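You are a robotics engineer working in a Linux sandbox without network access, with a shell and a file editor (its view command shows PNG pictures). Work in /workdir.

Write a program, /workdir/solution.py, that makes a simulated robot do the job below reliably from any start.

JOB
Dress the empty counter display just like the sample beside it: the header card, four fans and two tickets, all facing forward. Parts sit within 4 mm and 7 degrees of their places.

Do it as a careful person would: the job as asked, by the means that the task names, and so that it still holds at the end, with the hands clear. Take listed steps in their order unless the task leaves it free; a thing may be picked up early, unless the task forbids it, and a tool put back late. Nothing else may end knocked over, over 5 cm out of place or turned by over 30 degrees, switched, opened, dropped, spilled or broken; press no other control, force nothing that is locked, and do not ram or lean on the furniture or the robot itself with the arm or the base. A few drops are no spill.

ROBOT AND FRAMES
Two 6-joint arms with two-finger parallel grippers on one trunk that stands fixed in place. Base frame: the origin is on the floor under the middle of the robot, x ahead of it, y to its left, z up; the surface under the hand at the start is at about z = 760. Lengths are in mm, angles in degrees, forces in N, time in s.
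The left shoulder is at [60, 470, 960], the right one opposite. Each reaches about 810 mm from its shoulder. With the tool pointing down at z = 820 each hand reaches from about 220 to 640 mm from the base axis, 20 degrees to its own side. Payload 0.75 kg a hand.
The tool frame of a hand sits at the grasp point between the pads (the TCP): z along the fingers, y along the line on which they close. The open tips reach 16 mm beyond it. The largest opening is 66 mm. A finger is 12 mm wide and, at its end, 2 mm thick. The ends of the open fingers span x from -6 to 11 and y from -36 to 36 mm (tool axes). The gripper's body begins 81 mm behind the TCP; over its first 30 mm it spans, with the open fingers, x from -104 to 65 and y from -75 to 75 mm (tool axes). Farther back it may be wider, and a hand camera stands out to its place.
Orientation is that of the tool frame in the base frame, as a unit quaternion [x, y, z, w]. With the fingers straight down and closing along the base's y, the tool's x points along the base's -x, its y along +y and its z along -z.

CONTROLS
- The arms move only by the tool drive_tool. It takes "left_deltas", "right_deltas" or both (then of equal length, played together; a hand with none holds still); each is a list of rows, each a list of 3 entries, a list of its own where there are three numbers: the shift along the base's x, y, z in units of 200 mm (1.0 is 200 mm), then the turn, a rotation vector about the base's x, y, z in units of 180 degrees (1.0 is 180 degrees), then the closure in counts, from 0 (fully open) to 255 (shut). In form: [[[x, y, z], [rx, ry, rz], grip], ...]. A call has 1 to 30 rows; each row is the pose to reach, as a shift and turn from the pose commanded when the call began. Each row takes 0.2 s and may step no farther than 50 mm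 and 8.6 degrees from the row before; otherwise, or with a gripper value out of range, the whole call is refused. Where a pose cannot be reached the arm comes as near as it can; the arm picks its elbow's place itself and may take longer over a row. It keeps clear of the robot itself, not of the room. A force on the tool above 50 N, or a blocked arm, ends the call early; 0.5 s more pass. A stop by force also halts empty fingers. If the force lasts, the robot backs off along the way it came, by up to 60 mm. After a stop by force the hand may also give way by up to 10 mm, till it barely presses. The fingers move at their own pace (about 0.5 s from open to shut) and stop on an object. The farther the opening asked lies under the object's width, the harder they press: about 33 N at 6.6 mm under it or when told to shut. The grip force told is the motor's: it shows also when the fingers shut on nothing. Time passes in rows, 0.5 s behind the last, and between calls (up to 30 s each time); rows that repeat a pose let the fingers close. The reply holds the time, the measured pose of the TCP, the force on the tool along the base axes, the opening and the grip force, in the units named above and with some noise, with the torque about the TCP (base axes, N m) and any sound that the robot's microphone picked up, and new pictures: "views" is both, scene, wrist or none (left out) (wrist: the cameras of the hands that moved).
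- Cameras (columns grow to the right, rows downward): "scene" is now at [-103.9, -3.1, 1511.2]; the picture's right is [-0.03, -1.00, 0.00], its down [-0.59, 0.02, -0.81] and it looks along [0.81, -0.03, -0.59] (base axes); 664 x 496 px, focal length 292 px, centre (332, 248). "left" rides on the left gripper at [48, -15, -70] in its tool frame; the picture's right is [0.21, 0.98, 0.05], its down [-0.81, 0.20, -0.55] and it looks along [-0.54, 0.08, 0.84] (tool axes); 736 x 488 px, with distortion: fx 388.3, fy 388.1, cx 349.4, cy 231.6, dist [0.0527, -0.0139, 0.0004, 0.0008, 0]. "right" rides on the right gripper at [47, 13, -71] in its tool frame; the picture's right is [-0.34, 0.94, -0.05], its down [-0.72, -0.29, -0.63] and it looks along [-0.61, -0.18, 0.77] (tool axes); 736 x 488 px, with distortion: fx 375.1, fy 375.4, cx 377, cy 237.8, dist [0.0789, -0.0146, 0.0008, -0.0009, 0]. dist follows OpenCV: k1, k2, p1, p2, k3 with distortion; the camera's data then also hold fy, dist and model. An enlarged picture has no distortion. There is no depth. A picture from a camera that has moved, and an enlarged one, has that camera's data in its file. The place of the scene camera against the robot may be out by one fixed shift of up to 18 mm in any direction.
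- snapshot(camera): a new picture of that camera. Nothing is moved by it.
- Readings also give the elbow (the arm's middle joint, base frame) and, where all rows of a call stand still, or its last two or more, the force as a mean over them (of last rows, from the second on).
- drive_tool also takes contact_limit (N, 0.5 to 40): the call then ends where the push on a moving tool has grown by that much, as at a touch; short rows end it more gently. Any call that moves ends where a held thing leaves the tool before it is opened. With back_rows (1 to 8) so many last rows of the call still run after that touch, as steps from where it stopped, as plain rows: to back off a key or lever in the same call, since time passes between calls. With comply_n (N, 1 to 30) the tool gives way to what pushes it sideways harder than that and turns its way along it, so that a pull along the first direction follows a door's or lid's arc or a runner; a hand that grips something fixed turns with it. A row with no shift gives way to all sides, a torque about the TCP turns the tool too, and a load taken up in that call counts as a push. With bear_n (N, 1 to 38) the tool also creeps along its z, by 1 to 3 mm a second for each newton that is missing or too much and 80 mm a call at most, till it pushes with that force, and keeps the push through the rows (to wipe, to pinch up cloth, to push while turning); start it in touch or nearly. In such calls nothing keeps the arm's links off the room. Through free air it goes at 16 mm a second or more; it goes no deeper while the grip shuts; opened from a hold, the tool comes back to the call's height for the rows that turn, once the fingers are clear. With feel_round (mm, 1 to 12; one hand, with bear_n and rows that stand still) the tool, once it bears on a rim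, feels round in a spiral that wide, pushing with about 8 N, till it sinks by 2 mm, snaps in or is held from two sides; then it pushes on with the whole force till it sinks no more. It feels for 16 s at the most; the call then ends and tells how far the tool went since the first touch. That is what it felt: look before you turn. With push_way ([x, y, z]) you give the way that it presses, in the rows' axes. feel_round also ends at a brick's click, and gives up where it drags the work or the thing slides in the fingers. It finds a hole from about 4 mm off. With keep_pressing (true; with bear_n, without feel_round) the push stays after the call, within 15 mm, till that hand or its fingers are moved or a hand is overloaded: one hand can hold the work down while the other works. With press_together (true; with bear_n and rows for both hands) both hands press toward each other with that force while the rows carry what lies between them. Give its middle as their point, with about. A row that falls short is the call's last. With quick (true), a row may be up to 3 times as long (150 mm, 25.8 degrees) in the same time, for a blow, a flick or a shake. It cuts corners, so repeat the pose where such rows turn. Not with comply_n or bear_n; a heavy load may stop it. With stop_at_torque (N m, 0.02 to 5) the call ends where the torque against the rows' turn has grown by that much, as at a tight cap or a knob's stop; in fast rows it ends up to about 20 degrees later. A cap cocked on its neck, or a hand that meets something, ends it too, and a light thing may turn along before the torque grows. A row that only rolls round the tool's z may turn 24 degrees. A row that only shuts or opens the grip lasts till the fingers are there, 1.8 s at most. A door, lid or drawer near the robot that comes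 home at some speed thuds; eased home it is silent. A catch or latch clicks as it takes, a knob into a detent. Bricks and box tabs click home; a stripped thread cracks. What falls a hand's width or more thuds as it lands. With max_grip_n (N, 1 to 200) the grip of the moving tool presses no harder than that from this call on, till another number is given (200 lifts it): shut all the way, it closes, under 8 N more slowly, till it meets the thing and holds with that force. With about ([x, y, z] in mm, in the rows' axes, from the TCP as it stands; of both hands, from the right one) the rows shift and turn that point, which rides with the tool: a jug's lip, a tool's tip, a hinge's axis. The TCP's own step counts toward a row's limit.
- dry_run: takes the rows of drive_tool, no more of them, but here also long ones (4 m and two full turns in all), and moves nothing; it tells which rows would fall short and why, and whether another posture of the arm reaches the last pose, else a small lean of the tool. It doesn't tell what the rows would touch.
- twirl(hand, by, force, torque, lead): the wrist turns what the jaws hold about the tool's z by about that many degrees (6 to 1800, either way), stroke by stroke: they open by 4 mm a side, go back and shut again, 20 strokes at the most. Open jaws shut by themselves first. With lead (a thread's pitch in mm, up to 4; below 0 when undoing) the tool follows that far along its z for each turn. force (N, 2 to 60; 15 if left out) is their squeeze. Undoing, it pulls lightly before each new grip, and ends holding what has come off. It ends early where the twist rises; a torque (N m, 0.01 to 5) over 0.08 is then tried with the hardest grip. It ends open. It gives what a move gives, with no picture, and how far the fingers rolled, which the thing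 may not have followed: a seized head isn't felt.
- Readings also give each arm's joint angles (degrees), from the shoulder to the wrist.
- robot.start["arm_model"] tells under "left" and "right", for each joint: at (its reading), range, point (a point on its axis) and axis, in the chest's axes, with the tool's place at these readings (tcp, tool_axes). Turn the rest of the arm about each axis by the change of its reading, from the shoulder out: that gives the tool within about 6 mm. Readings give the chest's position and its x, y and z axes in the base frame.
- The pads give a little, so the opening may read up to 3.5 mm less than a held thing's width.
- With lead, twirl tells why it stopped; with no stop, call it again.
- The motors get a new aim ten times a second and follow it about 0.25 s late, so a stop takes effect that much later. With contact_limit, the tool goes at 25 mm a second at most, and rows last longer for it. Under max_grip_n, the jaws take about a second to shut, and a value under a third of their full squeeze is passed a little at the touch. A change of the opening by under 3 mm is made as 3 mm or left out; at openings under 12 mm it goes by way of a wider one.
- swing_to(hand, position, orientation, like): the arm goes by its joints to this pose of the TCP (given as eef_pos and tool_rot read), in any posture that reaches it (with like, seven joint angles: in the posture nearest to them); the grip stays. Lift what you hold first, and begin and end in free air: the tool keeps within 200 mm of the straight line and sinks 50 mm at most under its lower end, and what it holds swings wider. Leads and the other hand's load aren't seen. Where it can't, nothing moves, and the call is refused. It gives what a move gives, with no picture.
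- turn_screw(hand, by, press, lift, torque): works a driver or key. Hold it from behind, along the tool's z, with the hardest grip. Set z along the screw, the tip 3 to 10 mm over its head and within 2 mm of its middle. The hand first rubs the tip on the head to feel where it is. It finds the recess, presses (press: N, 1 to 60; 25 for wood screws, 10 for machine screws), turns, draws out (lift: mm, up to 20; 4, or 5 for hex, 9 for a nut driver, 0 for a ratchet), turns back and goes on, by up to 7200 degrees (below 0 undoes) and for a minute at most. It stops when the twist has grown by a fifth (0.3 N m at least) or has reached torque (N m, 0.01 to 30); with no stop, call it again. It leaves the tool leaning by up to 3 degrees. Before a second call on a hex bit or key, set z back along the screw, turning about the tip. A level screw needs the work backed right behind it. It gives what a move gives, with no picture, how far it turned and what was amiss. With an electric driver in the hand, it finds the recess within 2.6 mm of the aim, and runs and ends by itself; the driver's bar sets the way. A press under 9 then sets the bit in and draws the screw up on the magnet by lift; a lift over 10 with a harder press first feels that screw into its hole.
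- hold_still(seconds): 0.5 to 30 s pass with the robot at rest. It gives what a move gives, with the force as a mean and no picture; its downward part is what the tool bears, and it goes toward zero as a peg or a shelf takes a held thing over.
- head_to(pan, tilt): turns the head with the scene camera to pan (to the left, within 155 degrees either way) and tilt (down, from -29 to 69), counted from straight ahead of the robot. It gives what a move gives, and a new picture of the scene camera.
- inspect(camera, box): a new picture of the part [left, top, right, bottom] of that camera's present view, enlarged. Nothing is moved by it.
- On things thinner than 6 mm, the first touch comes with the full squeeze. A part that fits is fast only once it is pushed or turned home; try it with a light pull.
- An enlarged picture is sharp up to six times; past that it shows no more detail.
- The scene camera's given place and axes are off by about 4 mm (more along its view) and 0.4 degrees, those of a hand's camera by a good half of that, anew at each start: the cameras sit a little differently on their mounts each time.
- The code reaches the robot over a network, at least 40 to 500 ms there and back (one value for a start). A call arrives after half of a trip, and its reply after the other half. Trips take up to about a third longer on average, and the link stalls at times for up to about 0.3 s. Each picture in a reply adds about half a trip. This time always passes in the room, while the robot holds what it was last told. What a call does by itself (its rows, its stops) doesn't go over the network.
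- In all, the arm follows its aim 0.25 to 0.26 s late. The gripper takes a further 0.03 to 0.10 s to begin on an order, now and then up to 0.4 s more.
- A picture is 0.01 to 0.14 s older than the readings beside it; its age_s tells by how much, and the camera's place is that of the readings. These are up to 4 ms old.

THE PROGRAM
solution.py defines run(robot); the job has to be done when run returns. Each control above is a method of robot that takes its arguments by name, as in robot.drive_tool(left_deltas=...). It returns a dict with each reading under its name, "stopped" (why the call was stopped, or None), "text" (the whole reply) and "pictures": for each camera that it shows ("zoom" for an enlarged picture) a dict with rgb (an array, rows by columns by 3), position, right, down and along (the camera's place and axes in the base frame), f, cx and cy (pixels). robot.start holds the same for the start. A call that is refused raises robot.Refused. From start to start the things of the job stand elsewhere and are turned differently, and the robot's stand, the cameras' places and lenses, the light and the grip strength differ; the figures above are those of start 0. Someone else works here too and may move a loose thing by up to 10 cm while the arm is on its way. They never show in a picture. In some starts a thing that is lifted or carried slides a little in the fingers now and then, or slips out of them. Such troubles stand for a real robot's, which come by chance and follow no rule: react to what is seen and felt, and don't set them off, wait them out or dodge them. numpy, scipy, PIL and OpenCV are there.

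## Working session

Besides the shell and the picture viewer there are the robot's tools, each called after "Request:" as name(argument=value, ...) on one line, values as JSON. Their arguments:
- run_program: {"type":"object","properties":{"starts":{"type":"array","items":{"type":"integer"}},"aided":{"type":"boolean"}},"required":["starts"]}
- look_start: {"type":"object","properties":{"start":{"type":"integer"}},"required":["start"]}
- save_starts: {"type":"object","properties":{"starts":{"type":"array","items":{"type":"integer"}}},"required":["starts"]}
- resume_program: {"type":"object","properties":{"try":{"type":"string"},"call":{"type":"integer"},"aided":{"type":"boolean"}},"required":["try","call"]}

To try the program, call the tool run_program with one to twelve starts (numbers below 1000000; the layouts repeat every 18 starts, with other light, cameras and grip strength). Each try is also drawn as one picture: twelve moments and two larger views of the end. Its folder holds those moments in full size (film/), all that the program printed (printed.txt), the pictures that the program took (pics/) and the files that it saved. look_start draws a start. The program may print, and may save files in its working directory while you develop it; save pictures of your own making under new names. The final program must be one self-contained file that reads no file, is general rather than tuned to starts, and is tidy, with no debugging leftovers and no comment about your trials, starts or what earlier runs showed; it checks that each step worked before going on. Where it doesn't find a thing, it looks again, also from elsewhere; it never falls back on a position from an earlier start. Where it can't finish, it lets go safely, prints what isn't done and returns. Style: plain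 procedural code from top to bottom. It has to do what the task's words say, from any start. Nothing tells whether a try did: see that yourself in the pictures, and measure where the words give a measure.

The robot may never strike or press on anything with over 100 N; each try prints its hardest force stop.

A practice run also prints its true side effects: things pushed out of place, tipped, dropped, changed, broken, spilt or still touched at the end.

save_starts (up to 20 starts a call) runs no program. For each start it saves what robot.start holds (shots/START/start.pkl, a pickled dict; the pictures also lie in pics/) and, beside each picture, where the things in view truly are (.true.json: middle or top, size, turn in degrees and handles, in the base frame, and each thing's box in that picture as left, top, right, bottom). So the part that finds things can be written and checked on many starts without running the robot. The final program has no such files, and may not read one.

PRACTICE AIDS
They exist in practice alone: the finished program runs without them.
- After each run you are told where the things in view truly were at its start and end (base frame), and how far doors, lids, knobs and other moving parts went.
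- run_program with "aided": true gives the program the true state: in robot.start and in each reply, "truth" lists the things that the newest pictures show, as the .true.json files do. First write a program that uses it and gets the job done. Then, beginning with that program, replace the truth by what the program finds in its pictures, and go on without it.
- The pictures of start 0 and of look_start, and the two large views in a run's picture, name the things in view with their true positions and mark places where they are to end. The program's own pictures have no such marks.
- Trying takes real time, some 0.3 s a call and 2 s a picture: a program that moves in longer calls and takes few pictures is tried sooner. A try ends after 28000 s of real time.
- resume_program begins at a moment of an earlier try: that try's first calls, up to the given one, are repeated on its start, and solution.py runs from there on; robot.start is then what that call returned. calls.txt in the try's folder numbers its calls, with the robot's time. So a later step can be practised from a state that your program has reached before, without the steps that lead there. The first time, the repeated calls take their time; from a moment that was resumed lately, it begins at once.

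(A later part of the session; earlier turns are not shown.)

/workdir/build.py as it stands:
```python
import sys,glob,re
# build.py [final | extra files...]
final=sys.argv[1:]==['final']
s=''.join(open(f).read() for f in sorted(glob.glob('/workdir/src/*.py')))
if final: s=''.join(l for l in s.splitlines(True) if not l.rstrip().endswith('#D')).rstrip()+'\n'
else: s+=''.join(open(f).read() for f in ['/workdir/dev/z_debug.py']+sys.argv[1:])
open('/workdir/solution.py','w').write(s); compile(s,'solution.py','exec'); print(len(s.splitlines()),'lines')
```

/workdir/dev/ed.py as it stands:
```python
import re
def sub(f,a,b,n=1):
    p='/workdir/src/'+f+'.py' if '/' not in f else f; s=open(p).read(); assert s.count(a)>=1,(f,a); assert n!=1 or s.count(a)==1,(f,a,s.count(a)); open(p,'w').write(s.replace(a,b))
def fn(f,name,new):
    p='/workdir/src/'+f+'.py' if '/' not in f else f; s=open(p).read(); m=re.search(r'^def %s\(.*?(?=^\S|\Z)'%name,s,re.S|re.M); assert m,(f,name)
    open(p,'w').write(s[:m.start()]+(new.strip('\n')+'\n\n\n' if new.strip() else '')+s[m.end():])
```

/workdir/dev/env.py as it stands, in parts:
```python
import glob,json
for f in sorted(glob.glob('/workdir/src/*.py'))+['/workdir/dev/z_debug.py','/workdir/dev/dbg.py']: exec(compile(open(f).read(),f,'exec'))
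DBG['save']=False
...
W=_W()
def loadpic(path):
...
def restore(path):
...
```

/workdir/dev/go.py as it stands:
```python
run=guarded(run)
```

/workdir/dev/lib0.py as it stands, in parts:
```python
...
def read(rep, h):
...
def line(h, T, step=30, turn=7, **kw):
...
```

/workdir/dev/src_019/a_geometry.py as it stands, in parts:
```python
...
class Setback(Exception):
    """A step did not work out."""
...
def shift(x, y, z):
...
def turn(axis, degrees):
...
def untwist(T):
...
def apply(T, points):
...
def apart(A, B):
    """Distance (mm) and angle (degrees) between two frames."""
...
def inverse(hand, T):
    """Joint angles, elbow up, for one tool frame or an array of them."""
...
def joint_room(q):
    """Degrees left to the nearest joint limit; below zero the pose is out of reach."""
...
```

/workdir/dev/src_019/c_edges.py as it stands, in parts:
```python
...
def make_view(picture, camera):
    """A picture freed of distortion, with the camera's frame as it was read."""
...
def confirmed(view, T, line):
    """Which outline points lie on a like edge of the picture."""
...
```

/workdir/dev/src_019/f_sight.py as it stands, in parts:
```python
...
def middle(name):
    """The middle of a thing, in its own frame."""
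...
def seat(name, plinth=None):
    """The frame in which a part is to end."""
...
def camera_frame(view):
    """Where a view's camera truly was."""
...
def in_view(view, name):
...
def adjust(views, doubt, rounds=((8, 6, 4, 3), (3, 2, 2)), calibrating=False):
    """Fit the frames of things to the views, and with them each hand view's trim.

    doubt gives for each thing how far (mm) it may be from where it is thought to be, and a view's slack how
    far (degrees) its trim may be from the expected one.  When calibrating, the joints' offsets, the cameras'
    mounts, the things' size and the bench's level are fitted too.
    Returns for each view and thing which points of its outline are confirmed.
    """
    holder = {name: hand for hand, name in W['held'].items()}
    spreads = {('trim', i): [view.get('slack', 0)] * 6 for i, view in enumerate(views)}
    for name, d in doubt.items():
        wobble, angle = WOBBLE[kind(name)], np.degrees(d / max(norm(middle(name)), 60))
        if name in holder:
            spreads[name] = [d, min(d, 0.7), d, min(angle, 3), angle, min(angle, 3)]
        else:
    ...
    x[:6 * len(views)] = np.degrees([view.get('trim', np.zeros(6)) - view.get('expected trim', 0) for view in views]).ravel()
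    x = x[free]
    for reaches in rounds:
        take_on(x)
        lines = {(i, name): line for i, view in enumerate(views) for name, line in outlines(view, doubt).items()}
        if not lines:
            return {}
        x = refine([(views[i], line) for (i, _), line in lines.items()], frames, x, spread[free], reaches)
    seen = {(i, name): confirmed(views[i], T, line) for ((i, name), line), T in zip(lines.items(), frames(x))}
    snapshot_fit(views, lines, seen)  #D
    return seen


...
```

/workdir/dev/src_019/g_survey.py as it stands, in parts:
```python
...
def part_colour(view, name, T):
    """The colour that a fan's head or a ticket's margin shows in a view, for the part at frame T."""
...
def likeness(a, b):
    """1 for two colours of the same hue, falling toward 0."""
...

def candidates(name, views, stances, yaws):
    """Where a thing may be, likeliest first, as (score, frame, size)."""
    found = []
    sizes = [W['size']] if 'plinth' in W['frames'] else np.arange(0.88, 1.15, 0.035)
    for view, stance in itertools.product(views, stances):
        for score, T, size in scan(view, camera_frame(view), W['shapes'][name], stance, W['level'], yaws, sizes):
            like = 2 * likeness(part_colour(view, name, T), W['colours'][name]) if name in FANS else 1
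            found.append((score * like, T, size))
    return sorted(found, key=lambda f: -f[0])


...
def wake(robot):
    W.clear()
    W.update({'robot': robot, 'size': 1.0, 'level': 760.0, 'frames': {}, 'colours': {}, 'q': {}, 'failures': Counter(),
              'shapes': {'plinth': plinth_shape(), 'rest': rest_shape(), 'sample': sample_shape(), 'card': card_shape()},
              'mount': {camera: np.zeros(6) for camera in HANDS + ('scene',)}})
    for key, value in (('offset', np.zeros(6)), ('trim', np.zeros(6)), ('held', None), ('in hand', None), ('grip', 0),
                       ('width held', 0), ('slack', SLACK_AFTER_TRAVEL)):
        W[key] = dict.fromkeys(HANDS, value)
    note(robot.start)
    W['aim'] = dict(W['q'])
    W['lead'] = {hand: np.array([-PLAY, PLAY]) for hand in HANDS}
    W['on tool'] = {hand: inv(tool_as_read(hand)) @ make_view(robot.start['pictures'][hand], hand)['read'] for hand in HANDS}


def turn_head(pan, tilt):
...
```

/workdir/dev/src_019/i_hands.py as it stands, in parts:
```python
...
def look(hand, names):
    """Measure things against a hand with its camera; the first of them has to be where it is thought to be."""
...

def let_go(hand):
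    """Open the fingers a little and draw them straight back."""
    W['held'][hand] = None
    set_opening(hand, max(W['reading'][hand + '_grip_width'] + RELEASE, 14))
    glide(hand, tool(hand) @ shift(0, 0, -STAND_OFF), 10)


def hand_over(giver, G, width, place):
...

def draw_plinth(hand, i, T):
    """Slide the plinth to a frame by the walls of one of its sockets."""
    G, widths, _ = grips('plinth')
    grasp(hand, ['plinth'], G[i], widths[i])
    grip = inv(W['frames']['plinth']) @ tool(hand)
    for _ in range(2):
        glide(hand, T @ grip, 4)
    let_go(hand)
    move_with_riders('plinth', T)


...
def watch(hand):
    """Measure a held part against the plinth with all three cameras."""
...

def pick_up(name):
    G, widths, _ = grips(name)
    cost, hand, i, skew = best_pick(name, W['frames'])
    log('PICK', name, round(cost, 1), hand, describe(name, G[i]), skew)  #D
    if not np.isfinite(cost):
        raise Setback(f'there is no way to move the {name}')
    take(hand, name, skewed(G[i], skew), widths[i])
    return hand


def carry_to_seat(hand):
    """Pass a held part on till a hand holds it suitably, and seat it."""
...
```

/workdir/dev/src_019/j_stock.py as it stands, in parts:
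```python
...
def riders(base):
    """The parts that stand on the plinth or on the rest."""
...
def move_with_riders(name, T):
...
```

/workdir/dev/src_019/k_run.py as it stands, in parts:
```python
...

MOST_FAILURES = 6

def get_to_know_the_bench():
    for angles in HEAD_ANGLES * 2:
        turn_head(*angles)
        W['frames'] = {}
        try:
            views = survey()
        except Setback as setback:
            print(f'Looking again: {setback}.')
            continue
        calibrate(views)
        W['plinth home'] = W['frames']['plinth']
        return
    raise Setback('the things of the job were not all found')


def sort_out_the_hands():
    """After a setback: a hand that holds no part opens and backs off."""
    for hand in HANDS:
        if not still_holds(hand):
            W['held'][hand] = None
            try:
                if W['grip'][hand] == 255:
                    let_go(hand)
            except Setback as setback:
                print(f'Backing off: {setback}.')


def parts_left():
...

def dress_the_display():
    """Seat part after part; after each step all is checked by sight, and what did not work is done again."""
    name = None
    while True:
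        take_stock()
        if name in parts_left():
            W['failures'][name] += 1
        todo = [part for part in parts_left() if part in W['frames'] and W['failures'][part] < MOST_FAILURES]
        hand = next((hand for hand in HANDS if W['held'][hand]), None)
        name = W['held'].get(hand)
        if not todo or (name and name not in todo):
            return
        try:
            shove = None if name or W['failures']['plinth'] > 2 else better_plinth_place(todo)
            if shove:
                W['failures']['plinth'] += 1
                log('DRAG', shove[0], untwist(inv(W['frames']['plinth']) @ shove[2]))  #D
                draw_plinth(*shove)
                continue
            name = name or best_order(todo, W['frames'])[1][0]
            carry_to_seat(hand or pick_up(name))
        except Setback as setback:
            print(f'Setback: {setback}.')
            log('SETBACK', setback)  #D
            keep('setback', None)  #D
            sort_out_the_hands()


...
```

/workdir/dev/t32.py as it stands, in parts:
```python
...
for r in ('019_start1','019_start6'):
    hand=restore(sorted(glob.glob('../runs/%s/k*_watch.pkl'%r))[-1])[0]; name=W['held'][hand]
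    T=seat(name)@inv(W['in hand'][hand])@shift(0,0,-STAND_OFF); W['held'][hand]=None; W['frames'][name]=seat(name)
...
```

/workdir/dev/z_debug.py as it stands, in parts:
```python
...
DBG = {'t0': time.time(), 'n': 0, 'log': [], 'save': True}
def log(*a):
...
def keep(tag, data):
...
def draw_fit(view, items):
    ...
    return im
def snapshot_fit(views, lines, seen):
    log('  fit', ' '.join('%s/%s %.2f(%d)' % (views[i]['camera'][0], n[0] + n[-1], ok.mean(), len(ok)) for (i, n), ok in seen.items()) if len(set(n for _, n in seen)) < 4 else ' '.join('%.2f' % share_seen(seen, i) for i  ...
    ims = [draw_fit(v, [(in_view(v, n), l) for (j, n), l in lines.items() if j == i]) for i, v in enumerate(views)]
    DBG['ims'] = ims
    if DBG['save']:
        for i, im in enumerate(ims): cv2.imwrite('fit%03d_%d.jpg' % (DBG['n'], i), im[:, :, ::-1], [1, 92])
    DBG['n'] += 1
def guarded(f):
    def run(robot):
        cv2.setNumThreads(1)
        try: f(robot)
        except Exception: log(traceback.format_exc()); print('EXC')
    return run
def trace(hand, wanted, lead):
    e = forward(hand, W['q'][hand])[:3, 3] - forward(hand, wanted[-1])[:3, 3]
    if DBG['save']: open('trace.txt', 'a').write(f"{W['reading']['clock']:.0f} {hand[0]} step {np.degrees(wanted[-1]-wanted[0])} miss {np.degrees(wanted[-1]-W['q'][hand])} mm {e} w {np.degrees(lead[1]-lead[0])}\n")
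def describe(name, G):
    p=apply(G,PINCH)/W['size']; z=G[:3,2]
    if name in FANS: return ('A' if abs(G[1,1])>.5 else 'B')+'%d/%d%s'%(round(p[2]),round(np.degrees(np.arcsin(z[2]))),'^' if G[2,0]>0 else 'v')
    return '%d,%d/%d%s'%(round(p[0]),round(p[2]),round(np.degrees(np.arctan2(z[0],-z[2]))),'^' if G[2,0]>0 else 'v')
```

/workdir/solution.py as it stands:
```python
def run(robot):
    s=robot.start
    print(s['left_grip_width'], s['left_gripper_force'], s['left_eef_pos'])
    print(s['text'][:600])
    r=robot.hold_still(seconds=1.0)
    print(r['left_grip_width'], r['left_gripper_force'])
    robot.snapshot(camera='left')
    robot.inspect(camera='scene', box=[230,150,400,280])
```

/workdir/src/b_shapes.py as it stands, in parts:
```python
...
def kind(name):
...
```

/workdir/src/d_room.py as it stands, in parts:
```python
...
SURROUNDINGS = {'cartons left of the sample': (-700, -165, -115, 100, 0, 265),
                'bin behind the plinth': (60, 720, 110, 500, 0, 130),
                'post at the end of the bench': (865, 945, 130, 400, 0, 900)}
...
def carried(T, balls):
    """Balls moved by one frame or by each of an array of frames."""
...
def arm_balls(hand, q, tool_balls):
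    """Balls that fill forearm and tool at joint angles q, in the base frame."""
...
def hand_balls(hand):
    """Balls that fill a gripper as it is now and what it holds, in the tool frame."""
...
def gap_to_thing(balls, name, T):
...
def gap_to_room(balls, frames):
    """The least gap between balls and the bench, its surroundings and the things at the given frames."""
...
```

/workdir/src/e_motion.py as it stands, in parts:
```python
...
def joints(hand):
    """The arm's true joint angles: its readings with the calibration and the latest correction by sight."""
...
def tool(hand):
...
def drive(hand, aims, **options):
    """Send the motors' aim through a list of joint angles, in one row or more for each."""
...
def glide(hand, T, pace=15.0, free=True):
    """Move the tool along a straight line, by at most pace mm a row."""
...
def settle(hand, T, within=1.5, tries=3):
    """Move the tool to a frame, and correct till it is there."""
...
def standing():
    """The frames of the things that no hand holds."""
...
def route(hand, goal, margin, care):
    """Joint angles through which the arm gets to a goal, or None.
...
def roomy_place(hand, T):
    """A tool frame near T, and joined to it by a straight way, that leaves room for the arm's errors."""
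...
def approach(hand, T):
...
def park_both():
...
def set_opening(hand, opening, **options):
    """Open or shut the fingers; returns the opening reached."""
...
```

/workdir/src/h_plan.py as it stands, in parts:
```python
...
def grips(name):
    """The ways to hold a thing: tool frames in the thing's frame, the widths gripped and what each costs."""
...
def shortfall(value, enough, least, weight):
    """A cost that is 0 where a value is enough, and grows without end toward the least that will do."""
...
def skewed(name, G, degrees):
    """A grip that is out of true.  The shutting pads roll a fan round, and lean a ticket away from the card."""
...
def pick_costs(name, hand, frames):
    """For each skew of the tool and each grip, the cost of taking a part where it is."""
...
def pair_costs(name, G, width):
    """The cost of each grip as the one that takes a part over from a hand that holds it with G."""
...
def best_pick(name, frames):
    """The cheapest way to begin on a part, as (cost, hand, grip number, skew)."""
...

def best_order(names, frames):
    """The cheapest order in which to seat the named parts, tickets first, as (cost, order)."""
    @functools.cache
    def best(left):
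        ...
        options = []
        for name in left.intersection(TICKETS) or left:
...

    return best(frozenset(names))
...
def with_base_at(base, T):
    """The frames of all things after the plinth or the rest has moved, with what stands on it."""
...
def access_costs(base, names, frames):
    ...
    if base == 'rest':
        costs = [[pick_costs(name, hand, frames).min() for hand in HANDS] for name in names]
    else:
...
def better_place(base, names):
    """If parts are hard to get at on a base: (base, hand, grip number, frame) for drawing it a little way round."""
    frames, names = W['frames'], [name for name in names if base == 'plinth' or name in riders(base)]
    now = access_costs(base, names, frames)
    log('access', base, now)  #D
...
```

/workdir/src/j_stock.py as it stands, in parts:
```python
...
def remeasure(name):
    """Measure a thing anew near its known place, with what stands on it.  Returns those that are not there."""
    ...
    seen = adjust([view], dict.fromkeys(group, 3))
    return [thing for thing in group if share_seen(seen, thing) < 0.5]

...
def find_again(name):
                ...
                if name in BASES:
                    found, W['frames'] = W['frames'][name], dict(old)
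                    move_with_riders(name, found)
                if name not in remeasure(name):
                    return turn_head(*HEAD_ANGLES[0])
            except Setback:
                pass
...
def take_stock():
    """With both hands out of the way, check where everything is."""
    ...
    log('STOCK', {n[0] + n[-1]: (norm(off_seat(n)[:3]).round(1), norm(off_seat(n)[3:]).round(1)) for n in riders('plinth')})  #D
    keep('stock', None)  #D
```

View /workdir/pics/m.png

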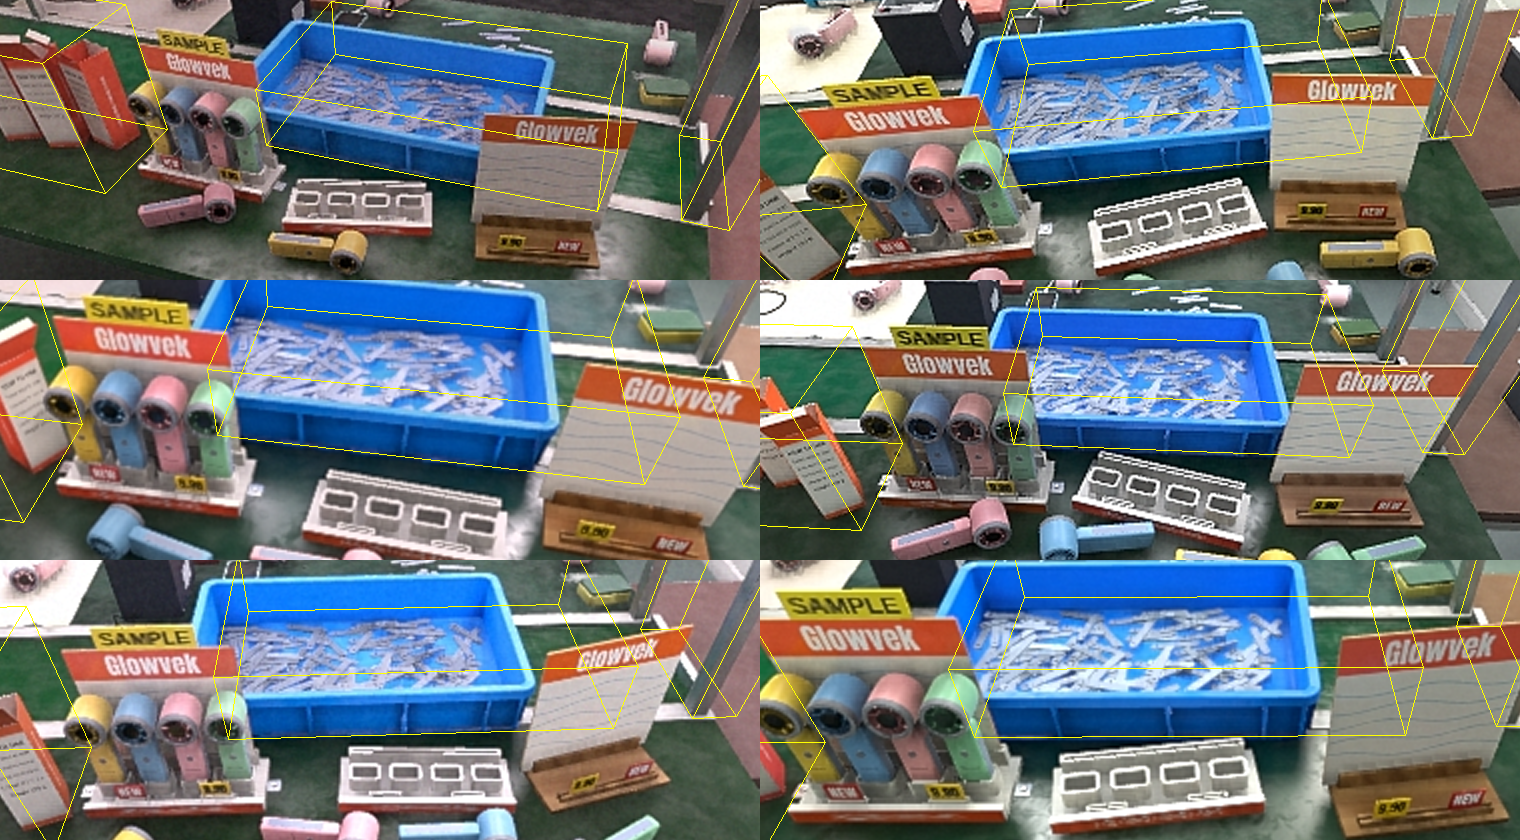

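```bash
cd /workdir && python3 - <<'E'
exec(open('/workdir/dev/ed.py').read())
sub('d_room',"(60, 720, 110, 500, 0, 130)","(0, 610, 104, 520, 0, 115)")
fn('h_plan','best_order','''
def best_order(names):
    """The cheapest order in which to seat the named parts.

    A card that stands outside its groove goes first, lest it topple; then the tickets, unless something is in their way.
    """
    frames = W['frames']

    @functools.cache
    def best(left):
        now = {name: seat(name) if name in names and name not in left else T for name, T in frames.items()}
        costs = {name: best_pick(name, now)[0] for name in left.intersection(TICKETS)}
        if min(costs.values(), default=np.inf) > 15:
            costs.update({name: best_pick(name, now)[0] for name in left.difference(TICKETS)})
        return min([(min(cost, 100 + len(left)) + later, (name,) + order) for name, cost in costs.items()
                    for later, order in [best(left - {name})]], default=(0.0, ()))

    if 'card' in set(names) & set(riders('rest')) and abs((inv(frames['rest']) @ frames['card'])[1, 3] - 40 * W['size']) > 9:
        return ('card',) + best(frozenset(names) - {'card'})[1]
    return best(frozenset(names))[1]
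''')
sub('h_plan',"""        costs = [[pick_costs(name, hand, frames).min() for hand in HANDS] for name in names]""","""        costs = [[pick_costs(name, hand, frames).min() for hand in HANDS] for name in names]""")
sub('h_plan',"""    frames, names = W['frames'], [name for name in names if base == 'plinth' or name in riders(base)]
""","""    frames = W['frames']
""")
fn('h_plan','meeting','''
def over_the_edge(points, border):
    """By how much points lie nearer to the bench's front edge than a border (mm)."""
    return np.maximum(BENCH_EDGE + border - apply(inv(W['frames']['sample']), points)[..., 1], 0)


def scattered(count, low, high):
    """Frames of any orientation, between two corners whose heights count from the bench."""
    frames = np.tile(np.eye(4), (count, 1, 1))
    frames[:, :3, :3] = Rotation.random(count, 0).as_matrix()
    frames[:, :3, 3] = np.random.default_rng(0).uniform(low, high, (count, 3)) + [0, 0, W['level']]
    return frames


def meeting(name, giver, G):
    """A frame of the held part above the bench at which the other hand can take it with grip G, or None."""
    taker, held = OTHER[giver], inv(W['in hand'][giver])
    frames = scattered(20000, [250, -70, 140], [540, 70, 360]) @ shift(*-(held[:3, 3] + G[:3, 3]) / 2)
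    to_camera = (inv(frames) @ camera_frame(W['wide view'])[:, 3])[:, :3]
    to_camera /= norm(to_camera, axis=1)[:, None]
    centres = frames[:, :3] @ np.r_[middle(name), 1]
    costs = 3 * to_camera[:, 2] ** 2 if name in FANS else 4 * (1 + to_camera[:, 1]) ** 2
    costs += 0.0 if kind(name) == 'ticket' else 0.7 * (1 - frames[:, 2, 2])
    costs += over_the_edge(centres, 110) / 80 + (centres[:, 2] - W['level']) / 400
    q = {hand: inverse(hand, np.stack([frames @ grip, frames @ grip @ shift(0, 0, -STAND_OFF - 15)], 1))
         for hand, grip in ((giver, held), (taker, G))}
    for hand in HANDS:
        costs += shortfall(joint_room(q[hand]).min(1), 30, 7, 3) + shortfall(np.degrees(q[hand][:, 0, 2]), 85, 48, 3)
    costs += 0.25 * norm(q[giver][:, 0] - joints(giver), axis=1)
    for i in np.argsort(costs)[:300]:
        if np.isfinite(costs[i]) and all(gap_to_room(arm_balls(hand, q[hand][i], hand_balls(hand)), standing()).min() > 45
                                         for hand in HANDS):
            log('meeting', costs[i].round(1), centres[i].round(), over_the_edge(centres[i], 110).round())  #D
            return frames[i]
    return None
''')
# ---- hands
fn('i_hands','grasp','''
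def gripped_at(name):
    """The frame in which the pads will have a thing: a thin part in a groove is set midway between its walls."""
    T = W['frames'][name]
    if name in FANS or name not in standing() or T[2, 2] < 0.9:
        return T
    return T @ shift(0, 0, 8) @ turn('x', np.clip(-np.degrees(T[2, 1]), -2, 2)) @ shift(0, 0, -8)


def grasp(hand, names, G, width, aside=0.0):
    """Bring a hand to grip G on the first of the named things, looking at them on the way, and shut it."""
    name = names[0]
    set_opening(hand, width + SPARE_OPENING[kind(name)])
    approach(hand, W['frames'][name] @ shift(0, -aside, 0) @ G @ shift(0, 0, -STAND_OFF))
    for _ in range(3):
        look(hand, names)
        before = gripped_at(name) @ G @ shift(0, 0, 15 - STAND_OFF)
        log('before', untwist(inv(before) @ tool(hand)))  #D
        if apart(tool(hand), before)[0] < 4:
            break
        settle(hand, before, 2.5)
    W['release'][hand], goal = width + RELEASE[kind(name)], gripped_at(name) @ G
    settle(hand, goal)
    log('at', untwist(inv(goal) @ tool(hand)))  #D
    if apart(tool(hand), goal)[0] > 7:
        raise Setback(f'the {hand} hand is held up on its way to the {name}')
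    opening = set_opening(hand, 0)
    log('shut', opening, round(width, 1))  #D
    if not max(0.3 * width, width - 5) < opening < width + 5:
        raise Setback(f'the {hand} hand missed the {name}')
''')
fn('i_hands','let_go','''
def let_go(hand):
    """Open the fingers a little and draw them straight back."""
    opening, W['release'][hand], W['held'][hand] = W['release'][hand], None, None
    set_opening(hand, max(opening, W['reading'][hand + '_grip_width'] + 4 * (W['grip'][hand] == 255)))
    glide(hand, tool(hand) @ shift(0, 0, -STAND_OFF), 10)
''')
fn('i_hands','draw_plinth','''
def draw(base, hand, i, T):
    """Slide the plinth or the rest to a frame, holding it by a pair of its walls."""
    G, widths, _ = grips(base)
    grasp(hand, [base], G[i], widths[i])
    grip, lead = inv(W['frames'][base]) @ tool(hand), W['lead'][hand].copy()
    for _ in range(2):
        glide(hand, T @ grip, 4)
    log('drawn', untwist(inv(T @ grip) @ tool(hand)))  #D
    W['lead'][hand], W['frames'] = lead, with_base_at(base, T)
    drive(hand, [W['q'][hand] + lead.mean(0)])
    let_go(hand)
''')
sub('i_hands',"skewed(G[i], skew)","skewed(name, G[i], skew)")
sub('i_hands',"def pick_up(name):",'''def lay_down(hand):
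    """Put a held part on a free spot of the bench, as low as the hand can bring it."""
    name, balls = W['held'][hand], hand_balls(hand)
    frames = scattered(20000, [250, -450, 0], [600, 550, 0]) @ shift(*-middle(name)) @ inv(W['in hand'][hand])
    frames[:, 2, 3] = W['level'] + 3 - (frames[:, 2, :3] @ balls[:, :3].T - balls[:, 3]).min(1)
    centres = (frames @ W['in hand'][hand])[:, :3] @ np.r_[middle(name), 1]
    costs = centres[:, 2] / 10 + over_the_edge(centres, 40 + norm(middle(name))) / 15
    rows = np.argsort(costs)[:1500]
    q = inverse(hand, np.stack([frames[rows], shift(0, 0, LIFT) @ frames[rows], frames[rows] @ shift(0, 0, -STAND_OFF)], 1))
    gaps = np.min([gap_to_thing(carried(frames[rows], balls), *thing) for thing in standing().items()], axis=0)
    costs = (costs[rows] + shortfall(joint_room(q).min(1), 20, 2, 3) + shortfall(gaps, 50, 10, 4)
             + shortfall(gap_to_room(arm_balls(hand, q[:, 0], balls), standing()), 2, 1, 1))
    if not np.isfinite(costs.min()):
        raise Setback(f'there is no free spot for the {name}')
    T = frames[rows[costs.argmin()]]
    approach(hand, shift(0, 0, LIFT) @ T)
    glide(hand, T, 6, free=False)
    let_go(hand)


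def pick_up(name):''')
sub('g_survey',"('width held', 0),","('width held', 0), ('release', None),")
sub('g_survey',"""            like = 2 * likeness(part_colour(view, name, T), W['colours'][name]) if name in FANS else 1
            found.append((score * like, T, size))
""","""            like = 2 * likeness(part_colour(view, name, T), W['colours'][name]) if name in FANS else 1
            found.append((score * like * (name not in SEATS or on_the_free_bench(apply(T, middle(name)))), T, size))
""")
sub('g_survey',"def candidates(",'''def on_the_free_bench(point):
    """Whether a point is on the front part of the bench, and not in the sample."""
    x, y, _ = apply(inv(W['frames']['sample']), point)
    return y < 150 and (abs(x) > 130 or abs(y) > 60)


def candidates(''')
# ---- share
sub('f_sight',"""    seen = {(i, name): confirmed(views[i], T, line) for ((i, name), line), T in zip(lines.items(), frames(x))}
    snapshot_fit(views, lines, seen)  #D
    return seen
""","""    for ((i, _), line), T in zip(lines.items(), frames(x)):
        line['confirmed'] = confirmed(views[i], T, line)
    snapshot_fit(views, lines)  #D
    return lines
""")
sub('f_sight',"Returns for each view and thing which points of its outline are confirmed.","Returns the outline for each view and thing, marked with which of its points are confirmed.")
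fn('f_sight','share_seen','''
def share_seen(lines, *keys):
    """The share of confirmed outline points, of all things or a named one, along the axis that is confirmed worst."""
    lines = [line for pair, line in lines.items() if all(key in pair for key in keys)]
    if not lines:
        return 0.0
    ok, directions = (np.concatenate([line[key] for line in lines]) for key in ('confirmed', 'directions'))
    across = 1 - directions ** 2
    return ((ok @ across + 15 * ok.mean()) / (across.sum(0) + 15)).min()
''')
# ---- stock
sub('j_stock',"""                    found, W['frames'] = W['frames'][name], dict(old)
                    move_with_riders(name, found)
                if name not in remeasure(name):
                    return turn_head(*HEAD_ANGLES[0])
""","""                    found, W['frames'] = W['frames'][name], old
                    W['frames'] = with_base_at(name, found)
                if name not in remeasure(name):
                    W['home'][name] = W['frames'][name] @ inv(old[name]) @ W['home'][name]
                    return turn_head(*HEAD_ANGLES[0])
""")
sub('j_stock',"    keep('stock', None)  #D","    keep('stock', None); truth_log()  #D")
sub('k_run',"W['plinth home'] = W['frames']['plinth']","W['home'] = dict(W['frames'])")
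sub('k_run',"if W['grip'][hand] == 255:","if W['release'][hand]:")
fn('k_run','dress_the_display','''
def make_room(name, todo):
    """Draw the plinth or the rest a little nearer where the parts call for it.  Tells whether it did."""
    for base, parts in (('plinth', todo), ('rest', [name] if name in riders('rest') else [])):
        shove = better_place(base, parts) if W['draws'][base] < MOST_DRAWS else None
        if shove:
            W['draws'][base] += 1
            log('DRAG', shove[:2], untwist(inv(W['frames'][base]) @ shove[3]))  #D
            draw(*shove)
            return True
    return False


def dress_the_display():
    """Seat part after part; after each step all is checked by sight, and what did not work is done again."""
    name = None
    while True:
        take_stock()
        if name in parts_left():
            W['failures'][name] += 1
        todo = [part for part in parts_left() if part in W['frames'] and W['failures'][part] < MOST_FAILURES]
        hand = next((hand for hand in HANDS if W['held'][hand]), None)
        if not todo:
            return
        name = W['held'].get(hand) or best_order(todo)[0]
        if name not in todo:
            lay_down(hand)
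            continue
        try:
            if not hand and make_room(name, todo):
                name = None
            else:
                carry_to_seat(hand or pick_up(name))
        except Setback as setback:
            print(f'Setback: {setback}.')
            log('SETBACK', setback)  #D
            keep('setback', None)  #D
            sort_out_the_hands()


def leave_the_bench():
    sort_out_the_hands()
    for hand in HANDS:
        if W['held'][hand]:
            lay_down(hand)
    if 'sample' in W['frames']:
        park_both()
''')
sub('k_run',"MOST_FAILURES = 6","MOST_FAILURES, MOST_DRAWS = 6, 3")
fn('k_run','run','''
def run(robot):
    wake(robot)
    for steps in ([clear_the_view, get_to_know_the_bench, dress_the_display], [leave_the_bench]):
        try:
            for step in steps:
                step()
        except (Setback, robot.Refused) as setback:
            print(f'Stopped: {setback}.')
    left = parts_left()
    print('Not done: ' + ', '.join(left) + '.' if left else 'The display is dressed.')
''')
sub('g_survey',"'failures': Counter(),","'failures': Counter(), 'draws': Counter(),")
fn('/workdir/dev/z_debug.py','snapshot_fit','''
def snapshot_fit(views, lines):
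    names = list(dict.fromkeys(n for _, n in lines))
    log('  fit', ' '.join('%s/%s %.2f(%d)' % (views[i]['camera'][0], n[0] + n[-1], l['confirmed'].mean(), len(l['confirmed'])) for (i, n), l in lines.items()) if len(names) < 4 else '', '|', ' '.join('%s %.2f' % (n[0] + n[-1], share_seen(lines, n)) for n in names))
    ims = [draw_fit(v, [(in_view(v, n), l) for (j, n), l in lines.items() if j == i]) for i, v in enumerate(views)]
    DBG['ims'] = ims
    if DBG['save']:
        for i, im in enumerate(ims): cv2.imwrite('fit%03d_%d.jpg' % (DBG['n'], i), im[:, :, ::-1], [1, 92])
    DBG['n'] += 1
def truth_log():
    if 'truth' not in W['robot'].start: return
    th = [t for t in W['robot'].snapshot(camera='scene')['truth'] if t['name'] != 'trim strip'] if isinstance(W['robot'].start['truth'], list) else W['robot'].snapshot(camera='scene')['truth']
    import json
    open('truth.txt', 'a').write(json.dumps([W['reading']['clock'], th]) + '\\n')
''')
E
grep -n "truth" dev/*.py | head -5; sed -n 1,14p src/j_stock.py
```

```text
dev/lib0.py:108:    t = rep['truth']
dev/t13.py:10:            tr=r['truth']; tr=tr['things'] if isinstance(tr,dict) else tr
dev/t17.py:9:    # move to truth
dev/t8.py:8:    tr=[r for r in L if r['tag']=='head'][0]['truth']; tr=tr['things'] if isinstance(tr,dict) else tr
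dev/t9.py:6:    tr=r['truth']; tr=tr['things'] if isinstance(tr,dict) else tr
# ---------------------------------------------------------------- keeping track of the things


def seated(name):
    off = off_seat(name)
    return norm(off[:3]) < 3.5 and norm(off[3:]) < 6


def remeasure(name):
    """Measure a thing anew near its known place, with what stands on it.  Returns those that are not there."""
    group, old = [name] + (riders(name) if name in BASES else []), dict(W['frames'])
    view = scene_view(np.concatenate([corners(thing, old[thing]) for thing in group]), 30)
    centre = shift(*apply(old[name], middle(name)))
    try:
```

```bash
cd /workdir && python3 - <<'E'
exec(open('/workdir/dev/ed.py').read())
sub('k_run',"""    for base, parts in (('plinth', todo), ('rest', [name] if name in riders('rest') else [])):
""","""    on_rest = riders('rest')
    next_up = [part for part in on_rest if (part == 'card') == (name == 'card')] or on_rest
    for base, parts in (('plinth', todo), ('rest', next_up)):
""")
fn('/workdir/dev/z_debug.py','truth_log','''
def truth_log():
    if 'truth' not in W['robot'].start: return
    import json
    tr = W['robot'].snapshot(camera='scene')['truth']; tr = tr['things'] if isinstance(tr, dict) else tr
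    open('truth.txt', 'a').write(json.dumps([W['reading']['clock'], [t for t in tr if t['name'] != 'trim strip']]) + '\\n')
''')
E
cd dev; export OMP_NUM_THREADS=1 OPENBLAS_NUM_THREADS=1; cat > t34.py <<'E'
exec(open('env.py').read())
cv2.setNumThreads(1)
log=lambda *a:None; keep=log; snapshot_fit=log
def zooms(r):
    ts=[float(l.split()[1]) for l in open(r+'/calls.txt') if l.strip().endswith('inspect')]
    return list(zip(ts,sorted(glob.glob(r+'/pics/*_zoom.png'),key=lambda p:int(p.split('/')[-1].split('_')[0]))))
_adj=adjust
def adjust(*a,**k):
    global LAST; LAST=_adj(*a,**k); return LAST
def fmt(): return ' '.join('%s %.0f/%.0f'%(n[0]+n[-1],100*np.concatenate([l['confirmed'] for (i,m),l in LAST.items() if m==n]).mean(),100*share_seen(LAST,n)) for n in dict.fromkeys(n for _,n in LAST))
if __name__=='__main__':
  for r in sys.argv[1:]:
    r='../runs/'+r; Z=zooms(r); print(r)
    for f in sorted(glob.glob(r+'/k*_stock.pkl'))[::2]:
        restore(f); pics=iter([p for t,p in Z if t>W['reading']['clock']]); o=f[-13:-10]
        scene_view=lambda *a:make_view(loadpic(next(pics)),'scene')
        for name in [*BASES]+[n for n in standing() if n in FANS and n not in riders('plinth')]:
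            remeasure(name); o+=' '+fmt()
        print(o,flush=True)
E
(python3 t34.py 019_start0 019_start1 019_start2 > /tmp/a.txt 2>&1 & python3 t34.py 019_start3 019_start4 019_start6 > /tmp/b.txt 2>&1; wait); cat /tmp/a.txt /tmp/b.txt
```

```text
../runs/019_start0
017 ph 93/77 rt 82/70 cd 97/91 t1 98/96 t2 100/100 f1 86/84 f2 72/54 f3 92/88 f4 82/73
041 ph 93/81 t2 98/97 rt 78/71 cd 98/94 t1 100/100 f1 82/77 f2 76/58 f3 93/91 f4 83/73
065 ph 94/78 t1 98/96 t2 100/100 rt 75/70 cd 98/94 f1 82/77 f2 77/59 f3 94/89 f4 83/71
../runs/019_start1
017 ph 99/95 rt 89/89 cd 100/98 t1 100/100 t2 100/100 f1 86/80 f2 88/78 f3 79/71 f4 89/79
045 ph 98/92 t2 100/100 rt 93/92 cd 100/100 f1 90/84 f1 90/84 f3 79/77 f3 79/77
078 ph 96/89 f4 89/87 t2 100/100 rt 93/91 cd 100/100 f1 93/88 f1 93/88
../runs/019_start2
017 ph 98/92 rt 83/81 cd 95/83 t1 98/95 t2 100/100 f1 80/73 f2 87/82 f3 84/68 f4 83/73
042 ph 96/86 t1 100/100 t2 100/100 rt 50/9 rt 50/9 rt 50/9 f3 96/94 f4 38/25
075 ph 94/82 f1 87/85 f2 78/77 t1 100/100 t2 100/100 rt 57/12 f3 81/65 f4 81/76
099 ph 94/85 f1 85/84 f2 76/73 f3 81/75 t1 100/100 t2 100/100 rt 57/15 f4 81/75
123 ph 87/75 f1 85/81 f2 67/58 f3 79/67 t1 100/100 t2 100/100 rt 33/21 f4 67/65
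159 ph 92/77 f1 81/74 f2 68/61 f3 81/70 cd 100/99 t1 95/95 t2 100/100 rt 24/13 f4 69/68
../runs/019_start3
017 ph 99/94 rt 95/94 cd 100/100 t1 100/100 t2 98/96 f1 86/78 f2 83/81 f3 87/77 f4 91/84
041 ph 96/94 rt 92/91 f1 92/91 f2 93/92 f2 93/92 f4 85/82
070 ph 98/93 f1 85/85 f2 88/83 t1 88/85 t2 100/100 rt 89/88 cd 100/100 f3 87/79 f4 92/86
095 ph 92/79 f1 82/74 f2 77/68 f3 83/72 cd 99/98 t1 71/63 t2 100/100 rt 75/74 f4 91/87
../runs/019_start4
017 ph 99/98 rt 85/83 cd 97/90 t1 100/100 t2 97/95 f1 90/86 f2 82/71 f3 85/78 f4 89/88
051 ph 89/80 t1 100/100 t2 100/100 rt 52/19 rt 52/19 f2 83/79 f2 83/79 f4 97/95
../runs/019_start6
017 ph 98/91 rt 90/90 cd 97/90 t1 100/100 t2 100/100 f1 89/84 f2 82/69 f3 87/78 f4 80/68
049 ph 97/92 t1 100/100 t2 100/100 rt 84/83 cd 96/88 f1 88/83 f2 84/74 f3 87/78 f4 80/69
```

```bash
cd /workdir && sed -i 's/if share_seen(seen, thing) < 0.5\]/if share_seen(seen, thing) < 0.4]/' src/j_stock.py && cd dev; export OMP_NUM_THREADS=1 OPENBLAS_NUM_THREADS=1; cat > t35.py <<'E'
exec(open('t34.py').read().split("if __name__")[0])
for r in sys.argv[1:]:
    o=r
    for f in sorted(glob.glob('../runs/'+r+'/k*_watch.pkl')):
        hand,own,other,scene=d=restore(f); it=iter([own,other]); hand_view=lambda h:next(it); scene_view=lambda *a:scene
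        try: watch(hand)
        except Setback as e: o+=' !!'
        o+=' ['+fmt().replace('ph ','')+']'
    print(o,flush=True)
E
cat > t36.py <<'E'
exec(open('env.py').read())
approach=lambda h,T:print(' approach',T[:3,3],joint_room(inverse(h,T)).round(),route(h,inverse(h,roomy_place(h,T)),22,1) is not None)
def glide(h,T,*a,**k): F=T@W['in hand'][h]; print(' lay',apply(F,middle(W['held'][h]))-[0,0,W['level']],F[2,:3])
let_go=lambda h:None
for f in ('019_start0/k032_watch','019_start2/k049_watch','019_start2/k141_watch'):
    hand=restore('../runs/'+f+'.pkl')[0]; name=W['held'][hand]; print(f,name); t=time.time(); lay_down(hand); print(time.time()-t)
    G,widths,_=grips(name); grip=inv(W['in hand'][hand]); costs=pair_costs(name,grip,W['width held'][hand])
    for i in np.argsort(costs)[:3]: t=time.time(); meeting(name,hand,G[i]); print(time.time()-t)
E
(python3 t35.py 019_start0 019_start2 > /tmp/a.txt 2>&1 & python3 t35.py 019_start3 > /tmp/b.txt 2>&1; python3 t36.py >> /tmp/b.txt 2>&1; wait); cat /tmp/a.txt /tmp/b.txt
```

```text
019_start0 [89/77 t2 100/100] [89/81 t2 95/94] [90/80 t2 92/88] [84/70 t1 99/98] [85/67 t1 88/82] [85/70 t1 98/96]
019_start2 [90/81 t1 94/92] [91/84 t1 95/93] [87/86 t1 95/89] [91/83 t2 94/92] [91/85 t2 91/87] [87/85 t2 97/96] [f1 82/74 90/83] [f1 82/72 91/90] [f1 80/68 92/90] [f2 83/79 91/85] [f2 84/82 91/84] [f2 82/81 92/88] [f3 85/80 91/83] [f3 87/84 92/83] [f3 86/82 92/84] [f3 86/80 92/84] [f3 87/83 92/82] [f3 85/80 93/85] !! [cd 63/23 86/78] !! [cd 62/18 83/76] [cd 64/42 71/70] [cd 79/79 62/59] [cd 90/84 78/71] [cd 90/87 79/79] [cd 91/86 81/76] [cd 91/82 85/80] [cd 97/91 80/79] [88/81 f4 90/86] [88/81 f4 76/72] [87/79 f4 75/68]
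019_start3 [93/89 t1 93/90] [93/88 t1 92/90] [94/87 t1 96/91] [92/86 t2 87/83] [93/84 t2 90/86] [90/84 t2 94/90] [f1 73/69 93/91] [f1 73/68 93/92] [f1 70/59 93/93] [f2 68/65 96/91] [f2 72/69 95/92] [f2 70/70 95/90] [90/87 f3 85/83] [89/86 f3 79/75] [90/83 f3 71/59] [87/78 cd 98/88] [86/79 cd 98/94] [90/79 cd 98/93] [88/79 cd 98/93] [88/77 cd 98/92] [86/77 cd 84/82] [79/73 f4 84/77] [84/75 f4 75/75] [82/73 f4 70/68]
019_start0/k032_watch ticket 2
 approach [518.05 369.15 839.5 ] 31.0 True
 lay [531.84 349.63  21.11] [-0.77 -0.64 -0.06]
0.2774960994720459
   1    1  273 #0 meeting 1.9 [502.  30. 944.] 2.0
0.04312896728515625
   1    1  273 #0 meeting 1.9 [502.  31. 946.] 3.0
0.04061627388000488
   1    1  273 #0 meeting 2.3 [502.  29. 943.] 2.0
0.04455089569091797
019_start2/k049_watch fan 1
 approach [431.83 433.96 861.7 ] 26.0 True
 lay [433.24 453.76  38.88] [-0.54 -0.84  0.05]
0.7506120204925537
   2    2  338 #0 meeting 2.4 [ 358.   29. 1064.] 34.0
0.04994535446166992
   2    2  338 #0 meeting 2.2 [ 374.   -6. 1083.] 16.0
0.05230140686035156
   2    2  338 #0 meeting 2.3 [ 363.   14. 1097.] 28.0
0.05082130432128906
019_start2/k141_watch card
 approach [ 424.62 -408.46  890.95] 17.0 True
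 lay [ 526.8  -442.84   77.6 ] [ 0.05 -0.96 -0.28]
4.295207262039185
   6    6  832 #0 meeting 1.4 [416.   4. 984.] 0.0
0.04957771301269531
   6    6  832 #0 meeting 1.4 [ 416.  -16. 1000.] 0.0
0.04553079605102539
   6    6  832 #0 meeting 1.4 [416. -15. 997.] 0.0
0.046111106872558594
```

```bash
cd /workdir && python3 build.py dev/go.py && python3 -m pyflakes solution.py 2>&1 | head
```

```text
1905 lines
python3.13: No module named pyflakes
```

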